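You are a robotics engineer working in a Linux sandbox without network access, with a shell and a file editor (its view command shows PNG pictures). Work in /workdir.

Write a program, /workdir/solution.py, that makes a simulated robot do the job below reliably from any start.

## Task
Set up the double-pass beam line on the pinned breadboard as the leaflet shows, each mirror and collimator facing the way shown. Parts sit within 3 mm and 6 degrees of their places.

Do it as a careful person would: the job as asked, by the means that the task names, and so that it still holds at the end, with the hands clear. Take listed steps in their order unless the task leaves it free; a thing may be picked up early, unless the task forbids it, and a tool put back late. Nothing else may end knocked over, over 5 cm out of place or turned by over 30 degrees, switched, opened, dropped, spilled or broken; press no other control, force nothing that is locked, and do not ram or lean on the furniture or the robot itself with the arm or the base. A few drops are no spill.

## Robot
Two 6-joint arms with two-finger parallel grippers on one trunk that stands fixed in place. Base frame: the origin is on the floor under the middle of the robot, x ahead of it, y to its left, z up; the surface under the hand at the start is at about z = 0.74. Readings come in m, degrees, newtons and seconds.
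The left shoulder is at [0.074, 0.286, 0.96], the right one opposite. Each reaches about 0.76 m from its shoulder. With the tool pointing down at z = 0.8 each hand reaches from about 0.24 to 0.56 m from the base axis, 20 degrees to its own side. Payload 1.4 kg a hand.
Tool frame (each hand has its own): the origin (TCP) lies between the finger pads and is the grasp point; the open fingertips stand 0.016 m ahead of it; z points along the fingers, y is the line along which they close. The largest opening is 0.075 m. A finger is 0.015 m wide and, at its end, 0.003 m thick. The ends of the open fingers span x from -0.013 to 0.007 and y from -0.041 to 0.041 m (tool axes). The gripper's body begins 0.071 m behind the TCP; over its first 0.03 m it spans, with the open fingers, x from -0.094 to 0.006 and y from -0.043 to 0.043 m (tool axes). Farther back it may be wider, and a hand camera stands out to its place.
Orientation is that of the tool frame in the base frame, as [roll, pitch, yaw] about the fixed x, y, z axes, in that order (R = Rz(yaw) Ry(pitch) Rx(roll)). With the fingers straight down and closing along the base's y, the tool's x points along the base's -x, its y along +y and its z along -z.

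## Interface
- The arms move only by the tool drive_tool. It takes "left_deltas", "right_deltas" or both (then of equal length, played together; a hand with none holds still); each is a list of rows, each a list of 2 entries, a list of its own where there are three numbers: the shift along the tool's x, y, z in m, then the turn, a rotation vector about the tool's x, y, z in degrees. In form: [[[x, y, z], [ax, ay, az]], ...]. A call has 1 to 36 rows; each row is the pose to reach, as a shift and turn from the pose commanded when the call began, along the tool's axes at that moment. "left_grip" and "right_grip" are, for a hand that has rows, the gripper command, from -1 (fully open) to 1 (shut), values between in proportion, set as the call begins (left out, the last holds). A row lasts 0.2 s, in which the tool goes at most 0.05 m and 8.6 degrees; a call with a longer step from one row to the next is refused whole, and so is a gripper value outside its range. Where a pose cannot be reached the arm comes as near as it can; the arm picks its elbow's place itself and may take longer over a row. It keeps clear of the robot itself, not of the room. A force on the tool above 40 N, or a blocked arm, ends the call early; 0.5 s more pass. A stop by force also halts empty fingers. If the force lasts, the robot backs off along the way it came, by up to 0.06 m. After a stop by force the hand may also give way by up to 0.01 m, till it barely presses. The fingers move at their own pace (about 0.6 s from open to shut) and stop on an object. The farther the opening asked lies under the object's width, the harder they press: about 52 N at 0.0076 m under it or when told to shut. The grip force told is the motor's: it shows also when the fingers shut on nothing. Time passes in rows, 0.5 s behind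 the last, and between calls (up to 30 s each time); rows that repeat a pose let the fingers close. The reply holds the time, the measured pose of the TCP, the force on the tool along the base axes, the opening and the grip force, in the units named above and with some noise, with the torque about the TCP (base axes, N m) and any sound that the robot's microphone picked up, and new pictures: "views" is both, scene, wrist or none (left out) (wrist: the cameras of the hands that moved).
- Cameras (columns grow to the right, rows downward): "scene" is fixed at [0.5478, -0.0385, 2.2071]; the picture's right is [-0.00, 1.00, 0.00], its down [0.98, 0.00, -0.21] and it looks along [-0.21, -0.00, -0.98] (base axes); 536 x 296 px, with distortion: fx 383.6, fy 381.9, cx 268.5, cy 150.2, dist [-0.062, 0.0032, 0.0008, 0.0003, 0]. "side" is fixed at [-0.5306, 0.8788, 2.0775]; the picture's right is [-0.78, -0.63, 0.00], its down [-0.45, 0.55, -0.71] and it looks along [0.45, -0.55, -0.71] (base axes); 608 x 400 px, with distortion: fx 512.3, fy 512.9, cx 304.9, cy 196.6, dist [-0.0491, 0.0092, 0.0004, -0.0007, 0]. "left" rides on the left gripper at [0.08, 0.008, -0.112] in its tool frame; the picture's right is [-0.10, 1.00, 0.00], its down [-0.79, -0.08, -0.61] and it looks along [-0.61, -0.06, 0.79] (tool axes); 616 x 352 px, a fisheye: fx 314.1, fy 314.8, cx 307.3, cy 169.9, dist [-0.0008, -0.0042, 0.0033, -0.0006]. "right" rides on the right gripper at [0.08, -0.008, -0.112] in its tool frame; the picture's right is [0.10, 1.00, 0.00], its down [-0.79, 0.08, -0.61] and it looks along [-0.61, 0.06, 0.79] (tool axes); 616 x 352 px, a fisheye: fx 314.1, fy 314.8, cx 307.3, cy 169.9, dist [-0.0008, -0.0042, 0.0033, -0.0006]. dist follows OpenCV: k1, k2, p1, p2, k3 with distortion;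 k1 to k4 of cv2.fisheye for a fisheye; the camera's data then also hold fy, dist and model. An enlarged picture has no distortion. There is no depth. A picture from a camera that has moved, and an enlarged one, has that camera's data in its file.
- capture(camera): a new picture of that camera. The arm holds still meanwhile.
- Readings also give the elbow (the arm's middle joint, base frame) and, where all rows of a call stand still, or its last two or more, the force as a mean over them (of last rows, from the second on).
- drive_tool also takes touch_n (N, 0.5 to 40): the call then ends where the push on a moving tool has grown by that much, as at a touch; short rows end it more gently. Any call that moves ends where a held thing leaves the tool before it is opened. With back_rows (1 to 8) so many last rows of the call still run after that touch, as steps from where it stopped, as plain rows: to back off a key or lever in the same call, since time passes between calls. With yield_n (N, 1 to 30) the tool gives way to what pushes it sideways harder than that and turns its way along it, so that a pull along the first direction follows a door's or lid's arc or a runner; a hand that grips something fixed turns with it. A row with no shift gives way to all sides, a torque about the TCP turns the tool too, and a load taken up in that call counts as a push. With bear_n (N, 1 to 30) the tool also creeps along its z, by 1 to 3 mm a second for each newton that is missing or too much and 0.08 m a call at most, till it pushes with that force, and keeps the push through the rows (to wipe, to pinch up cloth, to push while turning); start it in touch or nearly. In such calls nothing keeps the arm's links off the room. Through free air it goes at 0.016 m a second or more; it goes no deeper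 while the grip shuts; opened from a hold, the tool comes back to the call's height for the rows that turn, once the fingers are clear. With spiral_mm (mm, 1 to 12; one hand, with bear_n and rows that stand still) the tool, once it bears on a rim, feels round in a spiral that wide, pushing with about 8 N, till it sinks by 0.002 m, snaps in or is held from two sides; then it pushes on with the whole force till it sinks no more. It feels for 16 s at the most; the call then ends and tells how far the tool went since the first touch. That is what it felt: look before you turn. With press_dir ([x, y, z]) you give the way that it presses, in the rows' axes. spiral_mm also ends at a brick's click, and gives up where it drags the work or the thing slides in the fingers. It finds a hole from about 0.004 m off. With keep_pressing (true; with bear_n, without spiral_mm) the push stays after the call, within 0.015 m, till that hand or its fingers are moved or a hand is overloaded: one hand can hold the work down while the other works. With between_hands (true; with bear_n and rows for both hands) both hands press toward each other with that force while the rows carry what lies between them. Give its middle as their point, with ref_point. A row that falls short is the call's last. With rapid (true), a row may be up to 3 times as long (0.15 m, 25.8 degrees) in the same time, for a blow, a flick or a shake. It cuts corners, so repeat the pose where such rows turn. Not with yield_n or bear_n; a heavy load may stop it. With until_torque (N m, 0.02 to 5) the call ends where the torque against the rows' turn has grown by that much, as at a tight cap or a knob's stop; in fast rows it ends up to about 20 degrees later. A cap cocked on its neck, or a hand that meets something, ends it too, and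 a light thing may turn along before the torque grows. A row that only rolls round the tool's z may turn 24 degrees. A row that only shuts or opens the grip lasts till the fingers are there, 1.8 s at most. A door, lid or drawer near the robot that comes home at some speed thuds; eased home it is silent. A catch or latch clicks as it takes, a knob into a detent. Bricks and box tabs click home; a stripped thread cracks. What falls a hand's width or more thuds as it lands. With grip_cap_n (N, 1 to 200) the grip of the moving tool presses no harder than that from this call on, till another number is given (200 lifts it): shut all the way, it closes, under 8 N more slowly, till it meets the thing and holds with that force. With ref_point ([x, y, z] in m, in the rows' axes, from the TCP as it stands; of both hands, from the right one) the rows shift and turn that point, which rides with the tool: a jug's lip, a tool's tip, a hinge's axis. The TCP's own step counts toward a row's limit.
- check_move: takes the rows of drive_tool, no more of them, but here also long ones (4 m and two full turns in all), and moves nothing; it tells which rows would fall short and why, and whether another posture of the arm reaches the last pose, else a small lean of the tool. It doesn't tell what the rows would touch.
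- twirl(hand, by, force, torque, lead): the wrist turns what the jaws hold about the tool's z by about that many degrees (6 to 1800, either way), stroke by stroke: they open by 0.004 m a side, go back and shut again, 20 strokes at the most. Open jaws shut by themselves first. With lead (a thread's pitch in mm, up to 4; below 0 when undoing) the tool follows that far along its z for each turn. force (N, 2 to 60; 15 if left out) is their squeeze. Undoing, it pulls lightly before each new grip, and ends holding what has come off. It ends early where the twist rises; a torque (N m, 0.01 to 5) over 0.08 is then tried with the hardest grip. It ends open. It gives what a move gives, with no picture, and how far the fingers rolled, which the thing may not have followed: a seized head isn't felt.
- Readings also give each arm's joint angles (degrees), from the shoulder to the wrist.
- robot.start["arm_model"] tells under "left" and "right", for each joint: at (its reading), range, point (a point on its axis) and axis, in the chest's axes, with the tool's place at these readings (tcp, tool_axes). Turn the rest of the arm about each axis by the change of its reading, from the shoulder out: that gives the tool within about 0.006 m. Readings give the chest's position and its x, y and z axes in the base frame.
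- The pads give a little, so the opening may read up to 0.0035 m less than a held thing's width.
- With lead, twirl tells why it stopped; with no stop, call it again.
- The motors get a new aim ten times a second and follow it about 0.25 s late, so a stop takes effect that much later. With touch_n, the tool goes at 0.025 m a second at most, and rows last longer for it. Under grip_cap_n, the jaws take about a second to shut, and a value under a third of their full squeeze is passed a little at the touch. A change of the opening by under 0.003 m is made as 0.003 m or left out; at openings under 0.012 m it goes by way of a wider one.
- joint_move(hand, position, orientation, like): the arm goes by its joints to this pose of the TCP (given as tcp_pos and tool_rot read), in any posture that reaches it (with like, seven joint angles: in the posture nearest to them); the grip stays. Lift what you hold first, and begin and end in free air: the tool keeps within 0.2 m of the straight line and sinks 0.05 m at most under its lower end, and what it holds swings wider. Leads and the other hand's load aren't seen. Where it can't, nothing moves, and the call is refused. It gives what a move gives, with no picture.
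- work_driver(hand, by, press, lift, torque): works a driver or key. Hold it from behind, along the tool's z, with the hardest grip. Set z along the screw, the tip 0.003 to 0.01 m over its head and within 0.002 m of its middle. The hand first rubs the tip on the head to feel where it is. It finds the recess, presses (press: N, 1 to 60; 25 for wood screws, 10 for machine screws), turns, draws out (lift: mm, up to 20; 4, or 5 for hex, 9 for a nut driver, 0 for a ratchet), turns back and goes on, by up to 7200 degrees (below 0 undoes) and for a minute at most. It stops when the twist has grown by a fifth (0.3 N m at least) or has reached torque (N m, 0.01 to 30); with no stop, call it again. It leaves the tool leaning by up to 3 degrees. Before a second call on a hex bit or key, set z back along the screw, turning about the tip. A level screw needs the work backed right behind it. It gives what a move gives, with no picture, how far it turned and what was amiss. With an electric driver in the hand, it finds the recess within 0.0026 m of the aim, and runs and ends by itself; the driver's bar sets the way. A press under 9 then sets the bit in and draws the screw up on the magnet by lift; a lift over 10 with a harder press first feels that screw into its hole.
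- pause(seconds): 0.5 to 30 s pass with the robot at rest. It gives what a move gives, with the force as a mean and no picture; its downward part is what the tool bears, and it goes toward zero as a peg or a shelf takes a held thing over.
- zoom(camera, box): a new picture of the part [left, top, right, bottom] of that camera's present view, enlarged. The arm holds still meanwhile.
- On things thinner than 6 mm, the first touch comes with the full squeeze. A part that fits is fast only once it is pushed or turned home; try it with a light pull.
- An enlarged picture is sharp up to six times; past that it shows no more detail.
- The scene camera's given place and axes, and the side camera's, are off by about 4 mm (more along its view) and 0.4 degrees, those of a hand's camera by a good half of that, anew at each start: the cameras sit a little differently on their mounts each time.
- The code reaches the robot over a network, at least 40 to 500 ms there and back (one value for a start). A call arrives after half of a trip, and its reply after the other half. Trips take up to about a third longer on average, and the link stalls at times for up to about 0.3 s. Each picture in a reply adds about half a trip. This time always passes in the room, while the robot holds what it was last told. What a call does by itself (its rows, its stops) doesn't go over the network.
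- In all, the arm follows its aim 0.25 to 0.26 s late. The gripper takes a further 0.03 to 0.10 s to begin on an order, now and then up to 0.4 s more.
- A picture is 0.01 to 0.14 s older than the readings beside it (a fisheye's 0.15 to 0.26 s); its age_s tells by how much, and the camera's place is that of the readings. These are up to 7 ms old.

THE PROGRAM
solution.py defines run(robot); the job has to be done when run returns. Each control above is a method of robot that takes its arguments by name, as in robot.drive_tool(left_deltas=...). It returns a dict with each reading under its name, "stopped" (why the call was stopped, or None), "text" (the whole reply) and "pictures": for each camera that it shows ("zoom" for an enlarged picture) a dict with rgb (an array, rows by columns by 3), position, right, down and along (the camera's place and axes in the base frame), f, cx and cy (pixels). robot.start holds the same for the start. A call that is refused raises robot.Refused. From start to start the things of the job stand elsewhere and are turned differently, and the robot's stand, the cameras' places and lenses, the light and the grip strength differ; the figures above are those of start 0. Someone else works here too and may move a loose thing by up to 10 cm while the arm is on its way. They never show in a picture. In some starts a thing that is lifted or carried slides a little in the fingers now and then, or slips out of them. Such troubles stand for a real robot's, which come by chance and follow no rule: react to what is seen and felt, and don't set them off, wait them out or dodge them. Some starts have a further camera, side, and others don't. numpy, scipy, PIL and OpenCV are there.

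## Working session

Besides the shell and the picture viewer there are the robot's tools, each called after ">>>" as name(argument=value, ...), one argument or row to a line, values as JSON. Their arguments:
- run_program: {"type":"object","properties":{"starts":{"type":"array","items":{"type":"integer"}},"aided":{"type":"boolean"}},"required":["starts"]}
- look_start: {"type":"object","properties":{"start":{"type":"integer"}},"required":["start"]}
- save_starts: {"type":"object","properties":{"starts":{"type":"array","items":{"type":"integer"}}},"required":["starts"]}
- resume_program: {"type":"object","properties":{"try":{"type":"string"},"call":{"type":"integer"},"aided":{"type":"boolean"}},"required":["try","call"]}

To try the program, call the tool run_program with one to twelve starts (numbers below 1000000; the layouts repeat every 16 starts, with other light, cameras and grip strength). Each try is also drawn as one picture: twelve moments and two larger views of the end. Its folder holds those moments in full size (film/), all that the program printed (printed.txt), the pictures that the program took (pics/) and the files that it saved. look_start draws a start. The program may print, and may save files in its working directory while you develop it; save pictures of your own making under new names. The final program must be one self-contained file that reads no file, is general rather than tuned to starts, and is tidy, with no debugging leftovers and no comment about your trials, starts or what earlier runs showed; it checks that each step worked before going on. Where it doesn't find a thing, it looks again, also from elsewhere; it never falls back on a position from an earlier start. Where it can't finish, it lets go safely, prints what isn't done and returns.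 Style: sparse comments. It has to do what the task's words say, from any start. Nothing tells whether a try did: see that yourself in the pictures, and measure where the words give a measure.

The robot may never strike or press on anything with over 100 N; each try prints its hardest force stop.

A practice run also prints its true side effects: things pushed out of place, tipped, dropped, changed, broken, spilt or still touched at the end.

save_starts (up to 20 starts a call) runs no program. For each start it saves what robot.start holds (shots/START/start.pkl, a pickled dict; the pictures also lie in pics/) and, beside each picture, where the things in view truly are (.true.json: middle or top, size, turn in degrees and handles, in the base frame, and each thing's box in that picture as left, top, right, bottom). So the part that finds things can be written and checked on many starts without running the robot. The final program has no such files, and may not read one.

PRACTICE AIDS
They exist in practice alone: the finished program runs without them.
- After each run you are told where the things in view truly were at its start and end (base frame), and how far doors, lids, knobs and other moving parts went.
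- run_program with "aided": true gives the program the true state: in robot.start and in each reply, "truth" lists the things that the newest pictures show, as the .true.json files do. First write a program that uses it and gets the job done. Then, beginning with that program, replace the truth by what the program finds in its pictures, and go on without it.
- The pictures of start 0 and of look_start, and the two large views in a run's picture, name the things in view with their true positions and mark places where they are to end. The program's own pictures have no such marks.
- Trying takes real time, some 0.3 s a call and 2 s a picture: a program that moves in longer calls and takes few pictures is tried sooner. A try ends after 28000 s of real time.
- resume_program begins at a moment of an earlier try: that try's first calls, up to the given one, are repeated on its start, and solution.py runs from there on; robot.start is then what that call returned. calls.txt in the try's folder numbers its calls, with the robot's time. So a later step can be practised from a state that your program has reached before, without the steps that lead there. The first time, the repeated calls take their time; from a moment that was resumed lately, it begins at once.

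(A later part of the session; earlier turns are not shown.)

>>> run_program(
  starts=[76,77,78,79,80,81,82,85,86,88,90,91],
)

```text
start 76: the program ran to its end; ended at 1509 s after 658 calls; force stops 0; side effects: none; picture: runs/026_start76/film.png
truly, at the start (base frame, m): input collimator middle [0.598, 0.168, 0.763], turned -19.0 degrees; isolator middle [0.295, 0.003, 0.762], turned 146.0 degrees; splitter block middle [0.447, 0.282, 0.762], turned -89.0 degrees; modulator middle [0.289, -0.209, 0.766], turned 11.0 degrees; iris mount middle [0.227, 0.143, 0.767], turned 154.0 degrees; end mirror middle [0.324, 0.104, 0.763], turned -94.0 degrees; folding mirror middle [0.245, -0.282, 0.763], turned 105.0 degrees; shutter block middle [0.353, 0.325, 0.763], turned 78.0 degrees; output collimator middle [0.561, -0.315, 0.763], turned 119.0 degrees; slotted holder middle [0.388, 0.187, 0.757], turned -175.0 degrees; slotted holder middle [0.274, 0.262, 0.757], turned -55.0 degrees; slotted holder middle [0.458, 0.2, 0.757], turned -26.0 degrees; slotted holder middle [0.326, -0.297, 0.757], turned -11.0 degrees; half-wave plate middle [0.489, -0.374, 0.77], turned -90.0 degrees; framed lens middle [0.489, -0.326, 0.77], turned -90.0 degrees; quarter-wave plate middle [0.417, -0.326, 0.77], turned -90.0 degrees
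truly, at the end (base frame, m): input collimator middle [0.501, 0.112, 0.775], turned -90.0 degrees; isolator middle [0.501, 0.066, 0.774], turned -90.0 degrees; splitter block middle [0.501, -0.018, 0.774], turned -90.0 degrees; modulator middle [0.501, -0.06, 0.778], turned -90.0 degrees; iris mount middle [0.501, -0.186, 0.779], turned -91.0 degrees; end mirror middle [0.501, -0.23, 0.775], turned -90.0 degrees; folding mirror middle [0.415, -0.014, 0.775], turned -90.0 degrees; shutter block middle [0.415, -0.144, 0.775], turned -90.0 degrees; output collimator middle [0.415, -0.232, 0.775], turned 90.0 degrees; slotted holder middle [0.501, -0.144, 0.769], turned 90.0 degrees; slotted holder middle [0.415, -0.081, 0.769], turned -90.0 degrees; slotted holder middle [0.501, 0.024, 0.769], turned -90.0 degrees; slotted holder middle [0.501, -0.102, 0.769], turned 90.0 degrees; half-wave plate middle [0.501, 0.023, 0.784], turned -90.0 degrees; framed lens middle [0.501, -0.102, 0.784], turned -90.0 degrees; quarter-wave plate middle [0.501, -0.144, 0.784], turned -89.0 degrees

start 77: the program ran to its end; ended at 2084 s after 1025 calls; force stops 0; side effects: none; picture: runs/026_start77/film.png
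truly, at the start (base frame, m): input collimator middle [0.613, 0.007, 0.763], turned -38.0 degrees; isolator middle [0.641, -0.249, 0.762], turned 158.0 degrees; splitter block middle [0.297, 0.023, 0.762], turned 169.0 degrees; modulator middle [0.34, -0.125, 0.766], turned 64.0 degrees; iris mount middle [0.633, -0.105, 0.767], turned 50.0 degrees; end mirror middle [0.457, 0.188, 0.763], turned -69.0 degrees; folding mirror middle [0.336, -0.423, 0.763], turned 92.0 degrees; shutter block middle [0.349, -0.19, 0.763], turned -131.0 degrees; output collimator middle [0.332, -0.267, 0.763], turned 60.0 degrees; slotted holder middle [0.302, 0.133, 0.757], turned 6.0 degrees; slotted holder middle [0.364, 0.235, 0.757], turned 42.0 degrees; slotted holder middle [0.617, 0.129, 0.757], turned -141.0 degrees; slotted holder middle [0.373, -0.021, 0.757], turned -78.0 degrees; half-wave plate middle [0.539, -0.424, 0.77], turned -90.0 degrees; framed lens middle [0.539, -0.376, 0.77], turned -90.0 degrees; quarter-wave plate middle [0.467, -0.376, 0.77], turned -90.0 degrees
truly, at the end (base frame, m): input collimator middle [0.551, 0.062, 0.775], turned -90.0 degrees; isolator middle [0.551, 0.016, 0.774], turned 90.0 degrees; splitter block middle [0.551, -0.068, 0.774], turned 90.0 degrees; modulator middle [0.551, -0.11, 0.778], turned 90.0 degrees; iris mount middle [0.551, -0.236, 0.779], turned 90.0 degrees; end mirror middle [0.551, -0.28, 0.775], turned -90.0 degrees; folding mirror middle [0.465, -0.064, 0.775], turned -90.0 degrees; shutter block middle [0.465, -0.194, 0.775], turned -90.0 degrees; output collimator middle [0.465, -0.282, 0.775], turned 90.0 degrees; slotted holder middle [0.551, -0.194, 0.769], turned -90.0 degrees; slotted holder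 middle [0.551, -0.026, 0.769], turned 90.0 degrees; slotted holder middle [0.465, -0.131, 0.769], turned -90.0 degrees; slotted holder middle [0.551, -0.152, 0.769], turned -90.0 degrees; half-wave plate middle [0.551, -0.026, 0.784], turned -90.0 degrees; framed lens middle [0.551, -0.152, 0.784], turned -90.0 degrees; quarter-wave plate middle [0.552, -0.194, 0.784], turned -90.0 degrees
the fingers did not get round the input collimator
the fingers did not get round the iris
the left arm was stopped: stopped in row 8 (left hand): the held thing left the tool; the commanded pose is now the measured one
the blue frame did not go home
the blue frame is not where it was seen
the yellow frame did not go home
the yellow frame is not where it was seen

start 78: the program ran to its end; ended at 2077 s after 923 calls; force stops 0; side effects: none; picture: runs/026_start78/film.png
truly, at the start (base frame, m): input collimator middle [0.248, 0.106, 0.763], turned 36.0 degrees; isolator middle [0.31, -0.316, 0.762], turned 35.0 degrees; splitter block middle [0.309, 0.021, 0.762], turned -132.0 degrees; modulator middle [0.587, -0.208, 0.766], turned -167.0 degrees; iris mount middle [0.576, -0.027, 0.767], turned 123.0 degrees; end mirror middle [0.405, 0.157, 0.763], turned 140.0 degrees; folding mirror middle [0.244, -0.229, 0.763], turned 157.0 degrees; shutter block middle [0.318, -0.146, 0.763], turned -57.0 degrees; output collimator middle [0.623, -0.351, 0.763], turned 2.0 degrees; slotted holder middle [0.222, -0.021, 0.757], turned 171.0 degrees; slotted holder middle [0.325, 0.21, 0.757], turned -97.0 degrees; slotted holder middle [0.54, 0.214, 0.757], turned -77.0 degrees; slotted holder middle [0.246, -0.102, 0.757], turned -13.0 degrees; half-wave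 plate middle [0.489, -0.424, 0.77], turned -90.0 degrees; framed lens middle [0.489, -0.376, 0.77], turned -90.0 degrees; quarter-wave plate middle [0.417, -0.376, 0.77], turned -90.0 degrees
truly, at the end (base frame, m): input collimator middle [0.501, 0.062, 0.775], turned -90.0 degrees; isolator middle [0.501, 0.016, 0.774], turned 91.0 degrees; splitter block middle [0.501, -0.068, 0.774], turned 90.0 degrees; modulator middle [0.501, -0.11, 0.778], turned -90.0 degrees; iris mount middle [0.501, -0.236, 0.779], turned 90.0 degrees; end mirror middle [0.501, -0.28, 0.775], turned -90.0 degrees; folding mirror middle [0.415, -0.064, 0.775], turned -90.0 degrees; shutter block middle [0.415, -0.194, 0.775], turned -90.0 degrees; output collimator middle [0.698, -0.336, 0.754], turned 156.0 degrees; slotted holder middle [0.501, -0.194, 0.769], turned 90.0 degrees; slotted holder middle [0.415, -0.131, 0.769], turned -89.0 degrees; slotted holder middle [0.501, -0.026, 0.769], turned -90.0 degrees; slotted holder middle [0.501, -0.152, 0.769], turned -90.0 degrees; half-wave plate middle [0.501, -0.026, 0.784], turned -90.0 degrees; framed lens middle [0.501, -0.152, 0.784], turned -90.0 degrees; quarter-wave plate middle [0.501, -0.194, 0.784], turned -89.0 degrees
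the right arm was stopped: stopped in row 12 (right hand): the held thing left the tool; the commanded pose is now the measured one
the modulator was not gripped squarely
the right arm was stopped: stopped in row 8 (right hand): the held thing left the tool; the commanded pose is now the measured one
the right arm was stopped: stopped in row 11 (right hand): the held thing left the tool; the commanded pose is now the measured one
not done: the output collimator at x -43, y -168 mm on the breadboard

start 79: the program ran to its end; ended at 1440 s after 613 calls; force stops 0; side effects: none; picture: runs/026_start79/film.png
truly, at the start (base frame, m): input collimator middle [0.714, 0.214, 0.763], turned -58.0 degrees; isolator middle [0.358, 0.085, 0.762], turned 72.0 degrees; splitter block middle [0.325, -0.156, 0.762], turned -7.0 degrees; modulator middle [0.621, -0.172, 0.766], turned 31.0 degrees; iris mount middle [0.376, 0.153, 0.767], turned 34.0 degrees; end mirror middle [0.302, 0.218, 0.763], turned -11.0 degrees; folding mirror middle [0.323, -0.274, 0.763], turned -146.0 degrees; shutter block middle [0.299, -0.017, 0.763], turned -113.0 degrees; output collimator middle [0.318, -0.083, 0.763], turned 170.0 degrees; slotted holder middle [0.304, 0.331, 0.757], turned -117.0 degrees; slotted holder middle [0.527, 0.258, 0.757], turned -64.0 degrees; slotted holder middle [0.467, 0.338, 0.757], turned 104.0 degrees; slotted holder middle [0.295, 0.142, 0.757], turned 170.0 degrees; half-wave plate middle [0.539, -0.324, 0.77], turned -90.0 degrees; framed lens middle [0.539, -0.276, 0.77], turned -90.0 degrees; quarter-wave plate middle [0.467, -0.276, 0.77], turned -90.0 degrees
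truly, at the end (base frame, m): input collimator middle [0.551, 0.162, 0.775], turned -90.0 degrees; isolator middle [0.551, 0.116, 0.774], turned 90.0 degrees; splitter block middle [0.551, 0.033, 0.774], turned 90.0 degrees; modulator middle [0.551, -0.01, 0.778], turned 90.0 degrees; iris mount middle [0.551, -0.136, 0.779], turned -90.0 degrees; end mirror middle [0.551, -0.18, 0.775], turned -90.0 degrees; folding mirror middle [0.465, 0.036, 0.775], turned -90.0 degrees; shutter block middle [0.465, -0.094, 0.775], turned -90.0 degrees; output collimator middle [0.465, -0.182, 0.775], turned 90.0 degrees; slotted holder middle [0.465, -0.031, 0.769], turned 90.0 degrees; slotted holder middle [0.551, 0.074, 0.769], turned -90.0 degrees; slotted holder middle [0.551, -0.052, 0.769], turned 90.0 degrees; slotted holder middle [0.551, -0.094, 0.769], turned 90.0 degrees; half-wave plate middle [0.55, 0.074, 0.784], turned -90.0 degrees; framed lens middle [0.551, -0.052, 0.784], turned -90.0 degrees; quarter-wave plate middle [0.551, -0.094, 0.784], turned -90.0 degrees
the holder is not where it was seen

start 80: the program ran to its end; ended at 1787 s after 804 calls; force stops 0; side effects: none; picture: runs/026_start80/film.png
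truly, at the start (base frame, m): input collimator middle [0.378, 0.308, 0.763], turned 151.0 degrees; isolator middle [0.306, 0.056, 0.762], turned -73.0 degrees; splitter block middle [0.293, 0.169, 0.762], turned 0.0 degrees; modulator middle [0.245, -0.396, 0.766], turned -67.0 degrees; iris mount middle [0.57, 0.077, 0.767], turned -5.0 degrees; end mirror middle [0.472, 0.277, 0.763], turned -162.0 degrees; folding mirror middle [0.329, -0.214, 0.763], turned 61.0 degrees; shutter block middle [0.235, -0.036, 0.763], turned -138.0 degrees; output collimator middle [0.319, -0.357, 0.763], turned 174.0 degrees; slotted holder middle [0.385, 0.176, 0.757], turned -15.0 degrees; slotted holder middle [0.467, 0.196, 0.757], turned -153.0 degrees; slotted holder middle [0.246, 0.275, 0.757], turned -73.0 degrees; slotted holder middle [0.277, -0.095, 0.757], turned 80.0 degrees; half-wave plate middle [0.489, -0.374, 0.77], turned -90.0 degrees; framed lens middle [0.489, -0.326, 0.77], turned -90.0 degrees; quarter-wave plate middle [0.417, -0.326, 0.77], turned -90.0 degrees
truly, at the end (base frame, m): input collimator middle [0.501, 0.112, 0.775], turned -90.0 degrees; isolator middle [0.501, 0.066, 0.774], turned -90.0 degrees; splitter block middle [0.501, -0.018, 0.774], turned -89.0 degrees; modulator middle [0.501, -0.06, 0.778], turned -90.0 degrees; iris mount middle [0.501, -0.186, 0.779], turned -90.0 degrees; end mirror middle [0.501, -0.23, 0.775], turned -90.0 degrees; folding mirror middle [0.415, -0.014, 0.775], turned -90.0 degrees; shutter block middle [0.415, -0.144, 0.775], turned -90.0 degrees; output collimator middle [0.415, -0.232, 0.775], turned 90.0 degrees; slotted holder middle [0.501, 0.024, 0.769], turned 91.0 degrees; slotted holder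 middle [0.396, 0.301, 0.75], turned -123.0 degrees; slotted holder middle [0.501, -0.144, 0.769], turned -90.0 degrees; slotted holder middle [0.501, -0.102, 0.769], turned 90.0 degrees; half-wave plate middle [0.501, 0.024, 0.784], turned -89.0 degrees; framed lens middle [0.5, -0.102, 0.784], turned -90.0 degrees; quarter-wave plate middle [0.5, -0.144, 0.784], turned -90.0 degrees
the left arm was stopped: stopped in row 10 (left hand): the held thing left the tool; the commanded pose is now the measured one
not done: the holder at x -43, y -21 mm on the breadboard
not done: the green frame at x -43, y -21 mm on the breadboard

start 81: the program ran to its end; ended at 1878 s after 759 calls; force stops 0; side effects: none; picture: runs/026_start81/film.png
truly, at the start (base frame, m): input collimator middle [0.622, -0.056, 0.763], turned 20.0 degrees; isolator middle [0.279, -0.2, 0.762], turned -14.0 degrees; splitter block middle [0.373, 0.127, 0.762], turned 130.0 degrees; modulator middle [0.352, -0.053, 0.766], turned -179.0 degrees; iris mount middle [0.374, 0.223, 0.767], turned -165.0 degrees; end mirror middle [0.306, 0.242, 0.763], turned 8.0 degrees; folding mirror middle [0.356, -0.241, 0.763], turned 139.0 degrees; shutter block middle [0.439, 0.302, 0.763], turned -132.0 degrees; output collimator middle [0.273, -0.125, 0.763], turned -130.0 degrees; slotted holder middle [0.608, 0.256, 0.757], turned -152.0 degrees; slotted holder middle [0.372, 0.416, 0.757], turned 58.0 degrees; slotted holder middle [0.532, 0.307, 0.757], turned 48.0 degrees; slotted holder middle [0.36, 0.046, 0.757], turned 27.0 degrees; half-wave plate middle [0.539, -0.274, 0.77], turned -90.0 degrees; framed lens middle [0.539, -0.226, 0.77], turned -90.0 degrees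; quarter-wave plate middle [0.467, -0.226, 0.77], turned -90.0 degrees
truly, at the end (base frame, m): input collimator middle [0.551, 0.212, 0.775], turned -90.0 degrees; isolator middle [0.551, 0.166, 0.774], turned 91.0 degrees; splitter block middle [0.551, 0.082, 0.774], turned 90.0 degrees; modulator middle [0.551, 0.04, 0.778], turned -90.0 degrees; iris mount middle [0.551, -0.086, 0.779], turned -90.0 degrees; end mirror middle [0.551, -0.13, 0.775], turned -90.0 degrees; folding mirror middle [0.465, 0.086, 0.775], turned -89.0 degrees; shutter block middle [0.465, -0.044, 0.775], turned -90.0 degrees; output collimator middle [0.465, -0.132, 0.775], turned 90.0 degrees; slotted holder middle [0.551, -0.002, 0.769], turned -90.0 degrees; slotted holder middle [0.465, 0.019, 0.769], turned 90.0 degrees; slotted holder middle [0.551, 0.124, 0.769], turned 90.0 degrees; slotted holder middle [0.551, -0.044, 0.769], turned -90.0 degrees; half-wave plate middle [0.55, 0.124, 0.784], turned -90.0 degrees; framed lens middle [0.551, -0.002, 0.784], turned -90.0 degrees; quarter-wave plate middle [0.551, -0.044, 0.784], turned -90.0 degrees
the output collimator is not where it was seen
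the output collimator did not go home

start 82: the program ran to its end; ended at 2318 s after 1069 calls; force stops 1, the hardest at 40 N; side effects: none; picture: runs/026_start82/film.png
truly, at the start (base frame, m): input collimator middle [0.701, 0.263, 0.763], turned -1.0 degrees; isolator middle [0.389, -0.033, 0.762], turned -32.0 degrees; splitter block middle [0.335, 0.171, 0.762], turned -156.0 degrees; modulator middle [0.396, -0.355, 0.766], turned 106.0 degrees; iris mount middle [0.356, 0.036, 0.767], turned -77.0 degrees; end mirror middle [0.436, 0.296, 0.763], turned 135.0 degrees; folding mirror middle [0.32, -0.217, 0.763], turned -137.0 degrees; shutter block middle [0.36, -0.136, 0.763], turned -42.0 degrees; output collimator middle [0.419, -0.243, 0.763], turned -153.0 degrees; slotted holder middle [0.446, 0.065, 0.757], turned -56.0 degrees; slotted holder middle [0.419, 0.217, 0.757], turned 58.0 degrees; slotted holder middle [0.4, 0.143, 0.757], turned 11.0 degrees; slotted holder middle [0.534, 0.336, 0.757], turned -2.0 degrees; half-wave plate middle [0.589, -0.324, 0.77], turned -90.0 degrees; framed lens middle [0.589, -0.276, 0.77], turned -90.0 degrees; quarter-wave plate middle [0.517, -0.276, 0.77], turned -90.0 degrees
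truly, at the end (base frame, m): input collimator middle [0.601, 0.162, 0.775], turned -90.0 degrees; isolator middle [0.601, 0.116, 0.774], turned 90.0 degrees; splitter block middle [0.601, 0.032, 0.774], turned -90.0 degrees; modulator middle [0.601, -0.01, 0.778], turned 90.0 degrees; iris mount middle [0.601, -0.136, 0.779], turned -90.0 degrees; end mirror middle [0.601, -0.18, 0.775], turned -90.0 degrees; folding mirror middle [0.515, 0.036, 0.775], turned -90.0 degrees; shutter block middle [0.515, -0.094, 0.775], turned -90.0 degrees; output collimator middle [0.515, -0.182, 0.775], turned 90.0 degrees; slotted holder middle [0.601, -0.094, 0.769], turned -90.0 degrees; slotted holder middle [0.515, -0.031, 0.769], turned 90.0 degrees; slotted holder middle [0.601, 0.074, 0.769], turned 90.0 degrees; slotted holder middle [0.601, -0.052, 0.769], turned -90.0 degrees; half-wave plate middle [0.601, 0.075, 0.784], turned -90.0 degrees; framed lens middle [0.601, -0.052, 0.784], turned -90.0 degrees; quarter-wave plate middle [0.601, -0.094, 0.784], turned -90.0 degrees
the right arm was stopped: stopped in row 6 (right hand): the force on the tool passed its limit at 40 N (the readings are from after the stop); the commanded pose is now the measured one
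the yellow frame did not go home
the yellow frame is not where it was seen

start 85: the program ran to its end; ended at 2391 s after 937 calls; force stops 0; side effects: none; picture: runs/026_start85/film.png
truly, at the start (base frame, m): input collimator middle [0.643, 0.183, 0.763], turned 134.0 degrees; isolator middle [0.377, -0.109, 0.762], turned 100.0 degrees; splitter block middle [0.327, 0.025, 0.762], turned -112.0 degrees; modulator middle [0.327, -0.26, 0.766], turned 127.0 degrees; iris mount middle [0.585, 0.245, 0.767], turned 93.0 degrees; end mirror middle [0.471, 0.204, 0.763], turned 105.0 degrees; folding mirror middle [0.434, -0.333, 0.763], turned -36.0 degrees; shutter block middle [0.396, 0.21, 0.763], turned -27.0 degrees; output collimator middle [0.406, -0.172, 0.763], turned 120.0 degrees; slotted holder middle [0.558, 0.183, 0.757], turned 89.0 degrees; slotted holder middle [0.751, 0.181, 0.757], turned 60.0 degrees; slotted holder middle [0.39, 0.298, 0.757], turned 88.0 degrees; slotted holder middle [0.412, -0.021, 0.757], turned -137.0 degrees; half-wave plate middle [0.589, -0.374, 0.77], turned -90.0 degrees; framed lens middle [0.589, -0.326, 0.77], turned -90.0 degrees; quarter-wave plate middle [0.517, -0.326, 0.77], turned -90.0 degrees
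truly, at the end (base frame, m): input collimator middle [0.601, 0.112, 0.775], turned -90.0 degrees; isolator middle [0.601, 0.066, 0.774], turned 90.0 degrees; splitter block middle [0.601, -0.018, 0.774], turned 91.0 degrees; modulator middle [0.601, -0.06, 0.778], turned 90.0 degrees; iris mount middle [0.601, -0.186, 0.779], turned -90.0 degrees; end mirror middle [0.601, -0.23, 0.775], turned -90.0 degrees; folding mirror middle [0.515, -0.014, 0.775], turned -90.0 degrees; shutter block middle [0.402, 0.207, 0.75], turned 161.0 degrees; output collimator middle [0.515, -0.232, 0.775], turned 90.0 degrees; slotted holder middle [0.601, -0.102, 0.769], turned -90.0 degrees; slotted holder middle [0.515, -0.081, 0.769], turned 90.0 degrees; slotted holder middle [0.601, 0.024, 0.769], turned 90.0 degrees; slotted holder middle [0.601, -0.144, 0.769], turned 90.0 degrees; half-wave plate middle [0.601, 0.024, 0.784], turned -90.0 degrees; framed lens middle [0.601, -0.103, 0.784], turned -90.0 degrees; quarter-wave plate middle [0.601, -0.144, 0.784], turned -90.0 degrees
the holder has shifted too much in the fingers
the shutter is not where it was seen
the holder was not gripped squarely
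not done: the shutter at x -43, y -84 mm on the breadboard

start 86: the program ran to its end; ended at 2406 s after 1070 calls; force stops 0; side effects: none; picture: runs/026_start86/film.png
truly, at the start (base frame, m): input collimator middle [0.468, -0.06, 0.763], turned -131.0 degrees; isolator middle [0.727, 0.093, 0.762], turned 106.0 degrees; splitter block middle [0.388, -0.1, 0.762], turned -108.0 degrees; modulator middle [0.396, -0.279, 0.766], turned -36.0 degrees; iris mount middle [0.406, 0.078, 0.767], turned 79.0 degrees; end mirror middle [0.496, 0.187, 0.763], turned -175.0 degrees; folding mirror middle [0.482, -0.375, 0.763], turned -132.0 degrees; shutter block middle [0.572, 0.195, 0.763], turned 110.0 degrees; output collimator middle [0.477, -0.148, 0.763], turned -129.0 degrees; slotted holder middle [0.473, 0.05, 0.757], turned -158.0 degrees; slotted holder middle [0.461, 0.274, 0.757], turned -116.0 degrees; slotted holder middle [0.666, 0.173, 0.757], turned -104.0 degrees; slotted holder middle [0.393, -0.186, 0.757], turned 93.0 degrees; half-wave plate middle [0.639, -0.374, 0.77], turned -90.0 degrees; framed lens middle [0.639, -0.326, 0.77], turned -90.0 degrees; quarter-wave plate middle [0.567, -0.326, 0.77], turned -90.0 degrees
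truly, at the end (base frame, m): input collimator middle [0.651, 0.112, 0.775], turned -90.0 degrees; isolator middle [0.651, 0.066, 0.774], turned 90.0 degrees; splitter block middle [0.651, -0.018, 0.774], turned -89.0 degrees; modulator middle [0.651, -0.06, 0.778], turned -90.0 degrees; iris mount middle [0.651, -0.186, 0.779], turned 90.0 degrees; end mirror middle [0.424, -0.249, 0.763], turned 0.0 degrees; folding mirror middle [0.565, -0.014, 0.775], turned -90.0 degrees; shutter block middle [0.565, -0.144, 0.775], turned 91.0 degrees; output collimator middle [0.565, -0.232, 0.775], turned 90.0 degrees; slotted holder middle [0.651, -0.102, 0.769], turned 90.0 degrees; slotted holder middle [0.651, 0.024, 0.769], turned -90.0 degrees; slotted holder middle [0.565, -0.081, 0.769], turned -90.0 degrees; slotted holder middle [0.651, -0.144, 0.769], turned 90.0 degrees; half-wave plate middle [0.651, 0.024, 0.784], turned -90.0 degrees; framed lens middle [0.65, -0.103, 0.784], turned -90.0 degrees; quarter-wave plate middle [0.651, -0.144, 0.784], turned -90.0 degrees
the end mirror has shifted too much in the fingers
the yellow frame did not go home
the yellow frame is not where it was seen
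not done: the end mirror at x 43, y -168 mm on the breadboard

start 88: the program ran to its end; ended at 2197 s after 799 calls; force stops 0; side effects: none; picture: runs/026_start88/film.png
truly, at the start (base frame, m): input collimator middle [0.518, 0.397, 0.763], turned 83.0 degrees; isolator middle [0.439, 0.04, 0.762], turned -175.0 degrees; splitter block middle [0.326, 0.149, 0.762], turned -39.0 degrees; modulator middle [0.431, 0.19, 0.766], turned 63.0 degrees; iris mount middle [0.36, -0.086, 0.767], turned 162.0 degrees; end mirror middle [0.376, 0.33, 0.763], turned 90.0 degrees; folding mirror middle [0.657, -0.193, 0.763], turned -145.0 degrees; shutter block middle [0.357, 0.059, 0.763], turned 71.0 degrees; output collimator middle [0.678, -0.096, 0.763], turned -23.0 degrees; slotted holder middle [0.618, 0.31, 0.757], turned -84.0 degrees; slotted holder middle [0.504, 0.318, 0.757], turned -168.0 degrees; slotted holder middle [0.648, 0.38, 0.757], turned 46.0 degrees; slotted holder middle [0.444, 0.269, 0.757], turned 89.0 degrees; half-wave plate middle [0.589, -0.274, 0.77], turned -90.0 degrees; framed lens middle [0.589, -0.226, 0.77], turned -90.0 degrees; quarter-wave plate middle [0.517, -0.226, 0.77], turned -90.0 degrees
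truly, at the end (base frame, m): input collimator middle [0.601, 0.212, 0.775], turned -90.0 degrees; isolator middle [0.601, 0.166, 0.774], turned -90.0 degrees; splitter block middle [0.601, 0.082, 0.774], turned -91.0 degrees; modulator middle [0.601, 0.04, 0.778], turned 90.0 degrees; iris mount middle [0.601, -0.086, 0.779], turned 90.0 degrees; end mirror middle [0.601, -0.13, 0.775], turned -90.0 degrees; folding mirror middle [0.515, 0.086, 0.775], turned -90.0 degrees; shutter block middle [0.515, -0.044, 0.775], turned 90.0 degrees; output collimator middle [0.515, -0.132, 0.775], turned 90.0 degrees; slotted holder middle [0.601, 0.124, 0.769], turned -90.0 degrees; slotted holder middle [0.601, -0.002, 0.769], turned -90.0 degrees; slotted holder middle [0.515, 0.019, 0.769], turned -90.0 degrees; slotted holder middle [0.601, -0.044, 0.769], turned 90.0 degrees; half-wave plate middle [0.601, 0.124, 0.784], turned -90.0 degrees; framed lens middle [0.602, -0.002, 0.784], turned -90.0 degrees; quarter-wave plate middle [0.601, -0.044, 0.784], turned -90.0 degrees

start 90: the program ran to its end; ended at 1779 s after 718 calls; force stops 0; side effects: none; picture: runs/026_start90/film.png
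truly, at the start (base frame, m): input collimator middle [0.245, 0.052, 0.763], turned -92.0 degrees; isolator middle [0.215, -0.268, 0.762], turned 12.0 degrees; splitter block middle [0.293, 0.319, 0.762], turned 129.0 degrees; modulator middle [0.28, -0.033, 0.766], turned -164.0 degrees; iris mount middle [0.199, 0.184, 0.767], turned -101.0 degrees; end mirror middle [0.541, 0.28, 0.763], turned 121.0 degrees; folding mirror middle [0.529, -0.24, 0.763], turned 62.0 degrees; shutter block middle [0.216, 0.374, 0.763], turned 126.0 degrees; output collimator middle [0.263, -0.151, 0.763], turned -134.0 degrees; slotted holder middle [0.265, 0.248, 0.757], turned 70.0 degrees; slotted holder middle [0.376, 0.301, 0.757], turned -62.0 degrees; slotted holder middle [0.466, 0.367, 0.757], turned -134.0 degrees; slotted holder middle [0.536, -0.028, 0.757], turned -55.0 degrees; half-wave plate middle [0.439, -0.274, 0.77], turned -90.0 degrees; framed lens middle [0.439, -0.226, 0.77], turned -90.0 degrees; quarter-wave plate middle [0.367, -0.226, 0.77], turned -90.0 degrees
truly, at the end (base frame, m): input collimator middle [0.451, 0.212, 0.775], turned -90.0 degrees; isolator middle [0.451, 0.166, 0.774], turned 90.0 degrees; splitter block middle [0.451, 0.082, 0.774], turned 90.0 degrees; modulator middle [0.451, 0.04, 0.778], turned -90.0 degrees; iris mount middle [0.451, -0.086, 0.779], turned 90.0 degrees; end mirror middle [0.451, -0.13, 0.775], turned -90.0 degrees; folding mirror middle [0.365, 0.086, 0.775], turned -90.0 degrees; shutter block middle [0.365, -0.044, 0.775], turned 90.0 degrees; output collimator middle [0.365, -0.132, 0.775], turned 90.0 degrees; slotted holder middle [0.365, 0.019, 0.769], turned 90.0 degrees; slotted holder middle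 [0.451, 0.124, 0.769], turned -90.0 degrees; slotted holder middle [0.451, -0.002, 0.769], turned -90.0 degrees; slotted holder middle [0.451, -0.044, 0.769], turned -90.0 degrees; half-wave plate middle [0.451, 0.124, 0.784], turned -90.0 degrees; framed lens middle [0.45, -0.002, 0.784], turned -90.0 degrees; quarter-wave plate middle [0.45, -0.044, 0.784], turned -90.0 degrees

start 91: the program ran to its end; ended at 1749 s after 645 calls; force stops 0; side effects: none; picture: runs/026_start91/film.png
truly, at the start (base frame, m): input collimator middle [0.502, 0.361, 0.763], turned -19.0 degrees; isolator middle [0.626, 0.193, 0.762], turned 40.0 degrees; splitter block middle [0.358, 0.287, 0.762], turned 154.0 degrees; modulator middle [0.336, -0.102, 0.766], turned 59.0 degrees; iris mount middle [0.308, 0.179, 0.767], turned 3.0 degrees; end mirror middle [0.414, 0.384, 0.763], turned 22.0 degrees; folding mirror middle [0.308, -0.027, 0.763], turned -59.0 degrees; shutter block middle [0.336, 0.364, 0.763], turned -124.0 degrees; output collimator middle [0.367, 0.081, 0.763], turned 75.0 degrees; slotted holder middle [0.338, 0.445, 0.757], turned 164.0 degrees; slotted holder middle [0.382, 0.147, 0.757], turned -62.0 degrees; slotted holder middle [0.536, 0.421, 0.757], turned -89.0 degrees; slotted holder middle [0.368, 0.212, 0.757], turned 94.0 degrees; half-wave plate middle [0.539, -0.224, 0.77], turned -90.0 degrees; framed lens middle [0.539, -0.176, 0.77], turned -90.0 degrees; quarter-wave plate middle [0.467, -0.176, 0.77], turned -90.0 degrees
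truly, at the end (base frame, m): input collimator middle [0.551, 0.262, 0.775], turned -91.0 degrees; isolator middle [0.551, 0.216, 0.774], turned 90.0 degrees; splitter block middle [0.551, 0.132, 0.774], turned 89.0 degrees; modulator middle [0.551, 0.09, 0.778], turned 90.0 degrees; iris mount middle [0.551, -0.036, 0.779], turned -90.0 degrees; end mirror middle [0.551, -0.08, 0.775], turned -90.0 degrees; folding mirror middle [0.465, 0.136, 0.775], turned -90.0 degrees; shutter block middle [0.465, 0.006, 0.775], turned -90.0 degrees; output collimator middle [0.465, -0.082, 0.775], turned 90.0 degrees; slotted holder middle [0.551, 0.174, 0.769], turned 90.0 degrees; slotted holder middle [0.551, 0.048, 0.769], turned -90.0 degrees; slotted holder middle [0.551, 0.006, 0.769], turned -90.0 degrees; slotted holder middle [0.465, 0.069, 0.769], turned 90.0 degrees; half-wave plate middle [0.551, 0.174, 0.784], turned -90.0 degrees; framed lens middle [0.552, 0.048, 0.784], turned -90.0 degrees; quarter-wave plate middle [0.552, 0.006, 0.784], turned -90.0 degrees
```

```bash
cd /workdir; cp dev/sol.py dev/sol026.py; cp -r src src_v6; for r in 78 80; do echo "=== $r"; grep -n "CARRY\|!!\|survey\|identify\|VERIFY\|INSPECT" runs/026_start$r/log.txt | grep -v "^[0-9]*:== CARRY.*zzz" | cut -c1-200 | awk '/!!/{f=1} f' | cut -c1-180; done
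```

```text
=== 78
189:[318 794s] !! perform: the right arm was stopped: stopped in row 12 (right hand): the held thing left the tool; the commanded pose is now the measured one
190:[372 841s]  identify [124. -14.] ['modulator'] ('modulator', array([118.,   6.,  -1.]), 1, 0.86)
192:[374 844s]  VERIFY modulator True
193:[374 844s] survey missing [] [('output', 169, -241, 1, 0.7), ('foldin', -217, -117, 156, 0.58), ('splitt', -148, 131, 48, 0.69), ('shutte', -140, -36, 123, 0.82), ('red fr', 31
195:== CARRY modulato>None r c3.5 tilt45/45 w30 room20/47 skew-30
204:[386 869s] !! perform: the modulator was not gripped squarely
206:== CARRY splitter>3 r c0.9 tilt10/10 w24 room47/34
233:== CARRY end mirr>None l c1.9 tilt10/10 w28 room90/66
245:== CARRY end mirr>8 r c0.6 tilt10/10 w28 room82/42
272:== CARRY shutter>11 r c0.4 tilt10/10 w14 room65/83
299:== CARRY holder>10 l c0.7 tilt25/25 w34 room51/29
339:== CARRY output c>12 r c0.7 tilt25/25 w30 room26/37
347:[537 1201s] !! perform: the right arm was stopped: stopped in row 8 (right hand): the held thing left the tool; the commanded pose is now the measured one
348:[577 1233s] survey missing [] [('foldin', -217, -117, 156, 0.58), ('red fr', 31, -313, -90, 0.69), ('blue f', 31, -266, -90, 0.68), ('yellow', -41, -266, -90, 0.7), ('green ', 
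350:== CARRY output c>12 r c0.7 tilt25/25 w30 room28/37
358:[587 1252s] !! perform: the right arm was stopped: stopped in row 11 (right hand): the held thing left the tool; the commanded pose is now the measured one
359:[637 1303s]  identify [172.   4.] ['output collimator'] None
360:[639 1307s]  identify [ 237. -228.] ['output collimator'] ('output collimator', array([ 219., -218.,    0.]), 7, 0.75)
362:[641 1311s]  VERIFY output collimator True
363:[641 1311s] survey missing [] [('foldin', -217, -117, 156, 0.58), ('red fr', 31, -313, -90, 0.69), ('blue f', 31, -266, -90, 0.68), ('yellow', -41, -266, -90, 0.7), ('green ', 
365:== CARRY folding >9 r c0.8 tilt5/5 w28 room51/34
392:== CARRY red fram>13 r c0.4 tilt15/15 w6 room81/30
420:== CARRY yellow f>15 r c0.4 tilt10/10 w6 room85/62
448:== CARRY blue fra>14 r c0.4 tilt10/10 w6 room71/58
475:== CARRY green fr>16 r c0.3 tilt10/10 w6 room83/75
508:== CARRY None
534:[798 1718s] INSPECTED undone ['modulator', 'output collimator']
537:[802 1725s]  VERIFY modulator True
539:[804 1729s]  VERIFY output collimator True
540:[811 1737s] survey missing [] [('modula', 171, 8, -86, 0.86), ('output', 220, -217, 156, 0.75)]
542:== CARRY modulato>None r c3.6 tilt50/40 w30 room99/48 skew15
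554:== CARRY modulato>4 r c0.5 tilt10/10 w24 room65/53
581:== CARRY None
608:[872 1893s] INSPECTED undone ['output collimator']
610:[874 1896s]  VERIFY output collimator True
611:[881 1905s] survey missing [] [('output', 220, -218, 154, 0.75)]
613:== CARRY None
640:[896 1949s] INSPECTED undone ['output collimator']
642:[898 1952s]  VERIFY output collimator True
643:[905 1961s] survey missing [] [('output', 220, -218, 153, 0.75)]
645:== CARRY None
672:[920 2003s] INSPECTED undone ['output collimator']
674:[922 2006s]  VERIFY output collimator True
=== 80
318:[476 1100s] !! perform: the left arm was stopped: stopped in row 10 (left hand): the held thing left the tool; the commanded pose is now the measured one
319:[529 1141s]  identify [-67. 364.] ['holder'] ('holder', array([-72., 348.,   1.]), 1, 0.59)
321:[531 1144s]  VERIFY holder True
322:[531 1144s] survey missing [] [('output', -143, -296, 174, 0.71), ('yellow', -41, -265, -91, 0.8), ('blue f', 31, -265, -90, 0.73), ('foldin', -126, -150, 62, 0.64), ('red fr',
324:== CARRY output c>12 r c0.5 tilt10/10 w14 room30/85
354:== CARRY shutter>11 r c0.5 tilt0/0 w14 room32/55
381:== CARRY folding >9 r c0.6 tilt10/10 w28 room45/33
408:== CARRY red fram>13 r c0.5 tilt25/25 w6 room95/36
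436:== CARRY yellow f>15 r c0.4 tilt10/10 w6 room84/55
464:== CARRY blue fra>14 r c0.4 tilt10/10 w6 room70/45
492:== CARRY None
518:[714 1547s] INSPECTED undone ['holder', 'green frame']
520:[716 1550s]  VERIFY green frame True
522:[719 1557s]  VERIFY holder True
523:[726 1565s] survey missing [] [('green ', -42, -313, -90, 0.77), ('holder', -71, 348, 57, 0.65)]
525:== CARRY None
551:[742 1614s] INSPECTED undone ['holder', 'green frame']
553:[744 1618s]  VERIFY green frame True
555:[747 1626s]  VERIFY holder True
556:[754 1634s] survey missing [] [('green ', -42, -313, -90, 0.78), ('holder', -71, 348, 56, 0.66)]
558:== CARRY None
584:[770 1684s] INSPECTED undone ['holder', 'green frame']
586:[772 1687s]  VERIFY green frame True
588:[775 1695s]  VERIFY holder True
589:[782 1702s] survey missing [] [('green ', -42, -313, -90, 0.78), ('holder', -72, 347, 56, 0.67)]
591:== CARRY None
617:[798 1750s] INSPECTED undone ['holder', 'green frame']
619:[800 1753s]  VERIFY green frame True
621:[803 1760s]  VERIFY holder True
```

```bash
cd /workdir/dev; export OMP_NUM_THREADS=1 OPENBLAS_NUM_THREADS=1; (for r in 78 85 82 81; do python3 dump.py 026_start$r; done > /tmp/d1.txt 2>&1 &) ; (for r in 80 86 77; do python3 dump.py 026_start$r; done > /tmp/d2.txt 2>&1 &); cd ..; for r in 85 86; do echo "=== $r"; grep -n "CARRY\|!!\|survey\|identify\|VERIFY\|INSPECT" runs/026_start$r/log.txt | cut -c1-200 | awk '/!!/{f=1} f' | cut -c1-180; done
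```

```text
=== 85
219:[382 942s] !! perform: the holder has shifted too much in the fingers
224:== CARRY holder>5 r c0.7 tilt20/20 w14 room86/21
251:== CARRY iris>None l c1.7 tilt15/15 w7 room41/84
263:== CARRY iris>7 r c0.5 tilt20/20 w7 room85/42
294:== CARRY end mirr>None l c3.2 tilt10/10 w28 room73/34
306:== CARRY end mirr>8 r c2.0 tilt20/20 w10 room41/31
341:== CARRY output c>12 r c0.5 tilt10/10 w14 room84/75
367:== CARRY shutter>11 r c0.9 tilt30/30 w14 room19/87
369:[555 1325s] !! perform: the shutter is not where it was seen
370:[615 1377s]  identify [-153.  269.] ['shutter'] ('shutter', array([-179.,  274.,    0.]), 4, 0.74)
372:[617 1380s]  VERIFY shutter True
373:[617 1380s] survey missing [] [('yellow', -41, -265, -90, 0.84), ('red fr', 31, -313, -90, 0.83), ('blue f', 31, -265, -90, 0.84), ('green ', -41, -313, -90, 0.86), ('foldin', 
375:== CARRY folding >9 r c1.4 tilt30/30 w28 room56/18
402:== CARRY red fram>13 r c1.4 tilt40/40 w6 room99/25
434:== CARRY blue fra>14 r c0.5 tilt25/25 w6 room86/31
462:== CARRY yellow f>15 r c0.4 tilt20/20 w6 room101/26
490:== CARRY None
515:[756 1788s] INSPECTED undone ['holder', 'shutter', 'green frame']
517:[758 1791s]  VERIFY green frame True
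520:[763 1803s]  VERIFY holder True
522:[765 1807s]  VERIFY shutter True
523:[772 1816s] survey missing [] [('green ', -42, -314, -90, 0.86), ('holder', -187, 187, 54, 0.69), ('shutte', -179, 274, 159, 0.82)]
525:== CARRY holder>None l c3.6 tilt56/45 w34 room22/42 skew30
534:[784 1846s] !! perform: the holder was not gripped squarely
536:== CARRY None
561:[800 1899s] INSPECTED undone ['holder', 'shutter', 'green frame']
563:[802 1903s]  VERIFY green frame True
566:[807 1914s]  VERIFY holder True
568:[809 1918s]  VERIFY shutter True
569:[816 1925s] survey missing [] [('green ', -42, -313, -90, 0.86), ('holder', -168, 183, -110, 0.69), ('shutte', -178, 274, 161, 0.83)]
571:== CARRY holder>None l c3.6 tilt56/45 w34 room22/41 skew15
583:== CARRY holder>10 r c0.4 tilt5/5 w14 room37/28
610:== CARRY green fr>16 r c0.3 tilt10/10 w6 room73/38
638:== CARRY None
671:[908 2148s] INSPECTED undone ['shutter']
673:[911 2156s]  VERIFY shutter True
674:[918 2165s] survey missing [] [('shutte', -178, 274, 161, 0.83)]
676:== CARRY None
703:[933 2207s] INSPECTED undone ['shutter']
705:[936 2215s]  VERIFY shutter True
=== 86
289:[446 1015s] !! perform: the end mirror has shifted too much in the fingers
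294:== CARRY end mirr>None r c5.3 tilt10/10 w28 room87/87
306:== CARRY end mirr>None r c5.3 tilt10/10 w28 room87/87
318:== CARRY end mirr>None r c5.3 tilt10/10 w28 room87/87
330:== CARRY end mirr>None r c5.3 tilt10/10 w28 room87/87
342:== CARRY end mirr>None r c5.3 tilt10/10 w28 room87/87
354:== CARRY end mirr>None r c5.3 tilt10/10 w28 room87/87
366:== CARRY end mirr>None r c5.3 tilt10/10 w28 room87/87
378:== CARRY end mirr>None r c5.3 tilt10/10 w28 room87/87
390:== CARRY output c>12 r c0.9 tilt1/0 w30 room40/19
417:== CARRY holder>10 l c2.0 tilt45/45 w14 room72/22
443:== CARRY folding >9 r c2.2 tilt30/30 w10 room81/39
470:== CARRY shutter>None l c1.4 tilt15/15 w14 room31/81
482:== CARRY shutter>11 r c0.4 tilt15/15 w14 room33/25
509:== CARRY red fram>13 r c4.4 tilt55/55 w6 room98/22
536:== CARRY blue fra>14 r c1.2 tilt40/40 w6 room85/33
563:== CARRY yellow f>15 r c0.9 tilt35/35 w6 room104/27
656:[860 1929s] !! perform: the yellow frame did not go home
661:== CARRY yellow f>15 r c2.8 tilt50/50 w6 room33/82
663:[870 1951s] !! perform: the yellow frame is not where it was seen
664:[924 1989s]  identify [-167. -102.] ['yellow frame'] ('yellow frame', array([-166., -108.,  -12.]), 0, 0.95)
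666:[926 1992s]  VERIFY yellow frame True
667:[926 1992s] survey missing [] [('green ', -41, -313, -90, 0.71), ('end mi', -185, -190, 0, 0.78), ('yellow', -167, -108, 0, 0.95)]
669:== CARRY yellow f>15 r c0.9 tilt35/35 w6 room56/27
697:== CARRY green fr>16 r c0.5 tilt25/25 w6 room86/40
725:== CARRY None
752:[1001 2158s] INSPECTED undone ['end mirror']
754:[1003 2161s]  VERIFY end mirror True
755:[1010 2169s] survey missing [] [('end mi', -186, -189, 1, 0.78)]
757:== CARRY None
782:[1022 2194s] INSPECTED undone ['end mirror']
784:[1024 2197s]  VERIFY end mirror True
785:[1031 2204s] survey missing [] [('end mi', -186, -189, 1, 0.78)]
787:== CARRY None
814:[1045 2232s] INSPECTED undone ['end mirror']
816:[1047 2235s]  VERIFY end mirror True
817:[1054 2242s] survey missing [] [('end mi', -185, -190, 1, 0.78)]
819:== CARRY None
846:[1067 2271s] INSPECTED undone ['end mirror']
848:[1069 2274s]  VERIFY end mirror True
```

```bash
cd /workdir; sed -n 205,226p runs/026_start85/log.txt | cut -c1-170; sed -n 365,373p runs/026_start85/log.txt | cut -c1-250;  sed -n 513,536p runs/026_start85/log.txt | cut -c1-170; echo; sed -n 262,296p runs/026_start86/log.txt | cut -c1-170
```

```text
[360 895s]  grip 0 -> 13.2
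[363 902s]  load 0.81 [-0.1, -0.1, 0.2, -0.0, 0.1, 0.1]  
[365 908s]  reach mm [ 1.46 -3.09  3.19] give 0.032
[366 909s]  grip 26 -> 26.2
[367 912s] 
== CARRY holder>None l c3.6 tilt50/50 w14 room17/40 skew30
[370 918s]  sight holder 0.69 [ 1.9   0.88 -0.9   0.08  0.07  0.2 ] z -13.3
[372 921s]  reach mm [-0.88  1.07 -6.85] give -0.005
[373 922s]  sight holder 0.64 [ 0.28 -0.65 -0.4   0.05 -0.    0.06] z -13.7
[375 925s]  home_in True 2 nudges [-0.51  0.15 -0.12]
[376 927s]  reach mm [3.09 0.15 7.97] give 0.027
[378 930s]  home_in True 2 nudges [0.17 0.04 0.07]
[379 931s]  grip 0 -> 14.5
[382 942s]  load 0.73 [14.8, 1.3, -12.9, -0.5, 20.2, 0.8] SLID 
[382 942s] !! perform: the holder has shifted too much in the fingers
[385 955s]  load 0.64 [-0.1, -0.0, -0.1, -0.0, 0.0, -0.1]  
[387 961s]  reach mm [14.49 -7.25 22.16] give 0.027
[388 962s]  grip 26 -> 25.6
[389 965s] 
== CARRY holder>5 r c0.7 tilt20/20 w14 room86/21
[394 975s]  sight holder 0.83 [ 1.28  0.76 -0.08  0.08  0.07 -0.3 ] z -12.1
[396 978s]  reach mm [0.04 0.78 0.24] give 0.042
[552 1319s]  JUDGE output collimator 12 12 True
[552 1319s] 
== CARRY shutter>11 r c0.9 tilt30/30 w14 room19/87
[555 1325s]  sight shutter 0.12 [-2.11  2.7   0.03 -0.37  0.51  4.93] z -12.0
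[555 1325s] !! perform: the shutter is not where it was seen
[615 1377s]  identify [-153.  269.] ['shutter'] ('shutter', array([-179.,  274.,    0.]), 4, 0.74)
[617 1380s]  sight shutter 0.82 [-0.44  0.32  0.3   0.11  0.09  0.08] z 0.4
[617 1380s]  VERIFY shutter True
[617 1380s] survey missing [] [('yellow', -41, -265, -90, 0.84), ('red fr', 31, -313, -90, 0.83), ('blue f', 31, -265, -90, 0.84), ('green ', -41, -313, -90, 0.86), ('foldin', -122, -275, -36, 0.63), ('holder', -200, 185, 158, 0.69), ('shutte', -179,
[756 1788s]  sight output collimator 0.73 [ 0.8  -0.47 -0.23 -0.09 -0.19  0.3 ] z -0.2
[756 1788s]  JUDGE output collimator 12 12 True
[756 1788s] INSPECTED undone ['holder', 'shutter', 'green frame']
[758 1791s]  sight green frame 0.76 [ 1.14 -1.18  0.11  0.14  0.03 -0.11] z -5.8
[758 1791s]  VERIFY green frame True
[761 1799s]  sight holder 0.17 [ 0.38  0.59  1.61 -0.   -3.57  1.33] z 15.9
[763 1803s]  sight holder 0.61 [-0.66  0.32  0.65  0.21  0.34 -0.19] z 1.0
[763 1803s]  VERIFY holder True
[765 1807s]  sight shutter 0.82 [ 0.08 -0.38 -0.11 -0.05 -0.03  0.  ] z 0.4
[765 1807s]  VERIFY shutter True
[772 1816s] survey missing [] [('green ', -42, -314, -90, 0.86), ('holder', -187, 187, 54, 0.69), ('shutte', -179, 274, 159, 0.82)]
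[772 1822s] 
== CARRY holder>None l c3.6 tilt56/45 w34 room22/42 skew30
[776 1833s]  sight holder 0.57 [-0.06  0.02  0.96  0.12 -0.14 -0.01] z 0.8
[778 1837s]  reach mm [-2.14  0.14 -1.76] give 0.021
[779 1839s]  sight holder 0.66 [-0.38  0.29 -0.54 -0.21 -0.19  0.07] z 0.5
[780 1840s]  home_in True 1 nudges [-0.15 -0.4  -0.28]
[781 1842s]  reach mm [ 0.75  0.71 -1.08] give 0.020
[782 1843s]  home_in True 1 nudges [ 0.01  0.18 -0.14]
[783 1845s]  grip 0 -> 6.6
[784 1846s]  grip 66 -> 65.1
[784 1846s] !! perform: the holder was not gripped squarely
[785 1856s] 
== CARRY None

[410 943s]  PRESS True
[411 945s]  grip 36 -> 35.3
[414 950s]  board ('0.78 n97', [0.27, 0.71, -0.02, 0.05, -0.05, 0.06], [0.32, 0.08, 0.27, 0.13, 0.14, 0.16])
[414 950s]  sight splitter 0.73 [ 0.    1.08  0.08  0.01 -0.09  0.71] z 0.1
[414 950s]  JUDGE splitter 3 3 True
[414 950s] 
== CARRY end mirr>None l c5.8 tilt10/10 w28 room66/55
[419 962s]  sight end mirror 0.73 [-1.27 -0.27 -1.52 -0.41 -0.11  0.04] z -13.6
[421 965s]  reach mm [ 0.18  1.12 -0.89] give -0.011
[422 966s]  sight end mirror 0.71 [-0.03 -0.37 -0.21 -0.06 -0.07  0.16] z -13.8
[422 966s]  home_in True 0 nudges [-0.13 -0.06 -0.23]
[423 968s]  reach mm [ 0.09 -0.41 -0.7 ] give -0.009
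[423 968s]  home_in True 0 nudges [-0.09  0.11  0.13]
[424 969s]  grip 0 -> 27.0
[427 977s]  load 0.66 [0.2, -0.3, -0.1, 0.3, 0.1, 0.0]  
[429 982s]  reach mm [ 0.63 -0.4   2.02] give -0.008
[430 983s]  grip 40 -> 40.0
[431 986s] 
== CARRY end mirr>8 r c4.5 tilt30/30 w10 room32/7
[436 997s]  sight end mirror 0.69 [ 0.51 -0.97 -0.78  0.11 -0.11  0.29] z -12.8
[438 1000s]  reach mm [1.44 1.81 1.98] give -0.004
[439 1001s]  sight end mirror 0.69 [-0.65  0.2   1.63  1.83  0.29 -0.17] z -11.1
[439 1001s]  home_in True 0 nudges [ 0.22  0.22 -0.3 ]
[440 1002s]  reach mm [-2.08  0.34 -1.94] give -0.008
[442 1005s]  home_in True 2 nudges [-0.18 -0.28  0.18]
[443 1006s]  grip 0 -> 8.2
[446 1015s]  load 0.64 [0.7, -0.2, -0.5, -0.0, -0.1, 0.1]  
[446 1015s] !! perform: the end mirror has shifted too much in the fingers
[449 1023s]  load 0.65 [0.7, 0.0, -0.1, -0.3, -0.1, 0.2]  
[451 1029s]  reach mm [-0.03  0.36  3.98] give -0.009
[452 1031s]  grip 22 -> 22.1
[453 1033s] 
== CARRY end mirr>None r c5.3 tilt10/10 w28 room87/87
[456 1038s]  sight end mirror 0.78 [-1.13 -0.24 -0.64 -0.01  0.03  0.26] z -12.6
[458 1041s]  reach mm [ 0.84  0.85 -2.01] give -0.013
```

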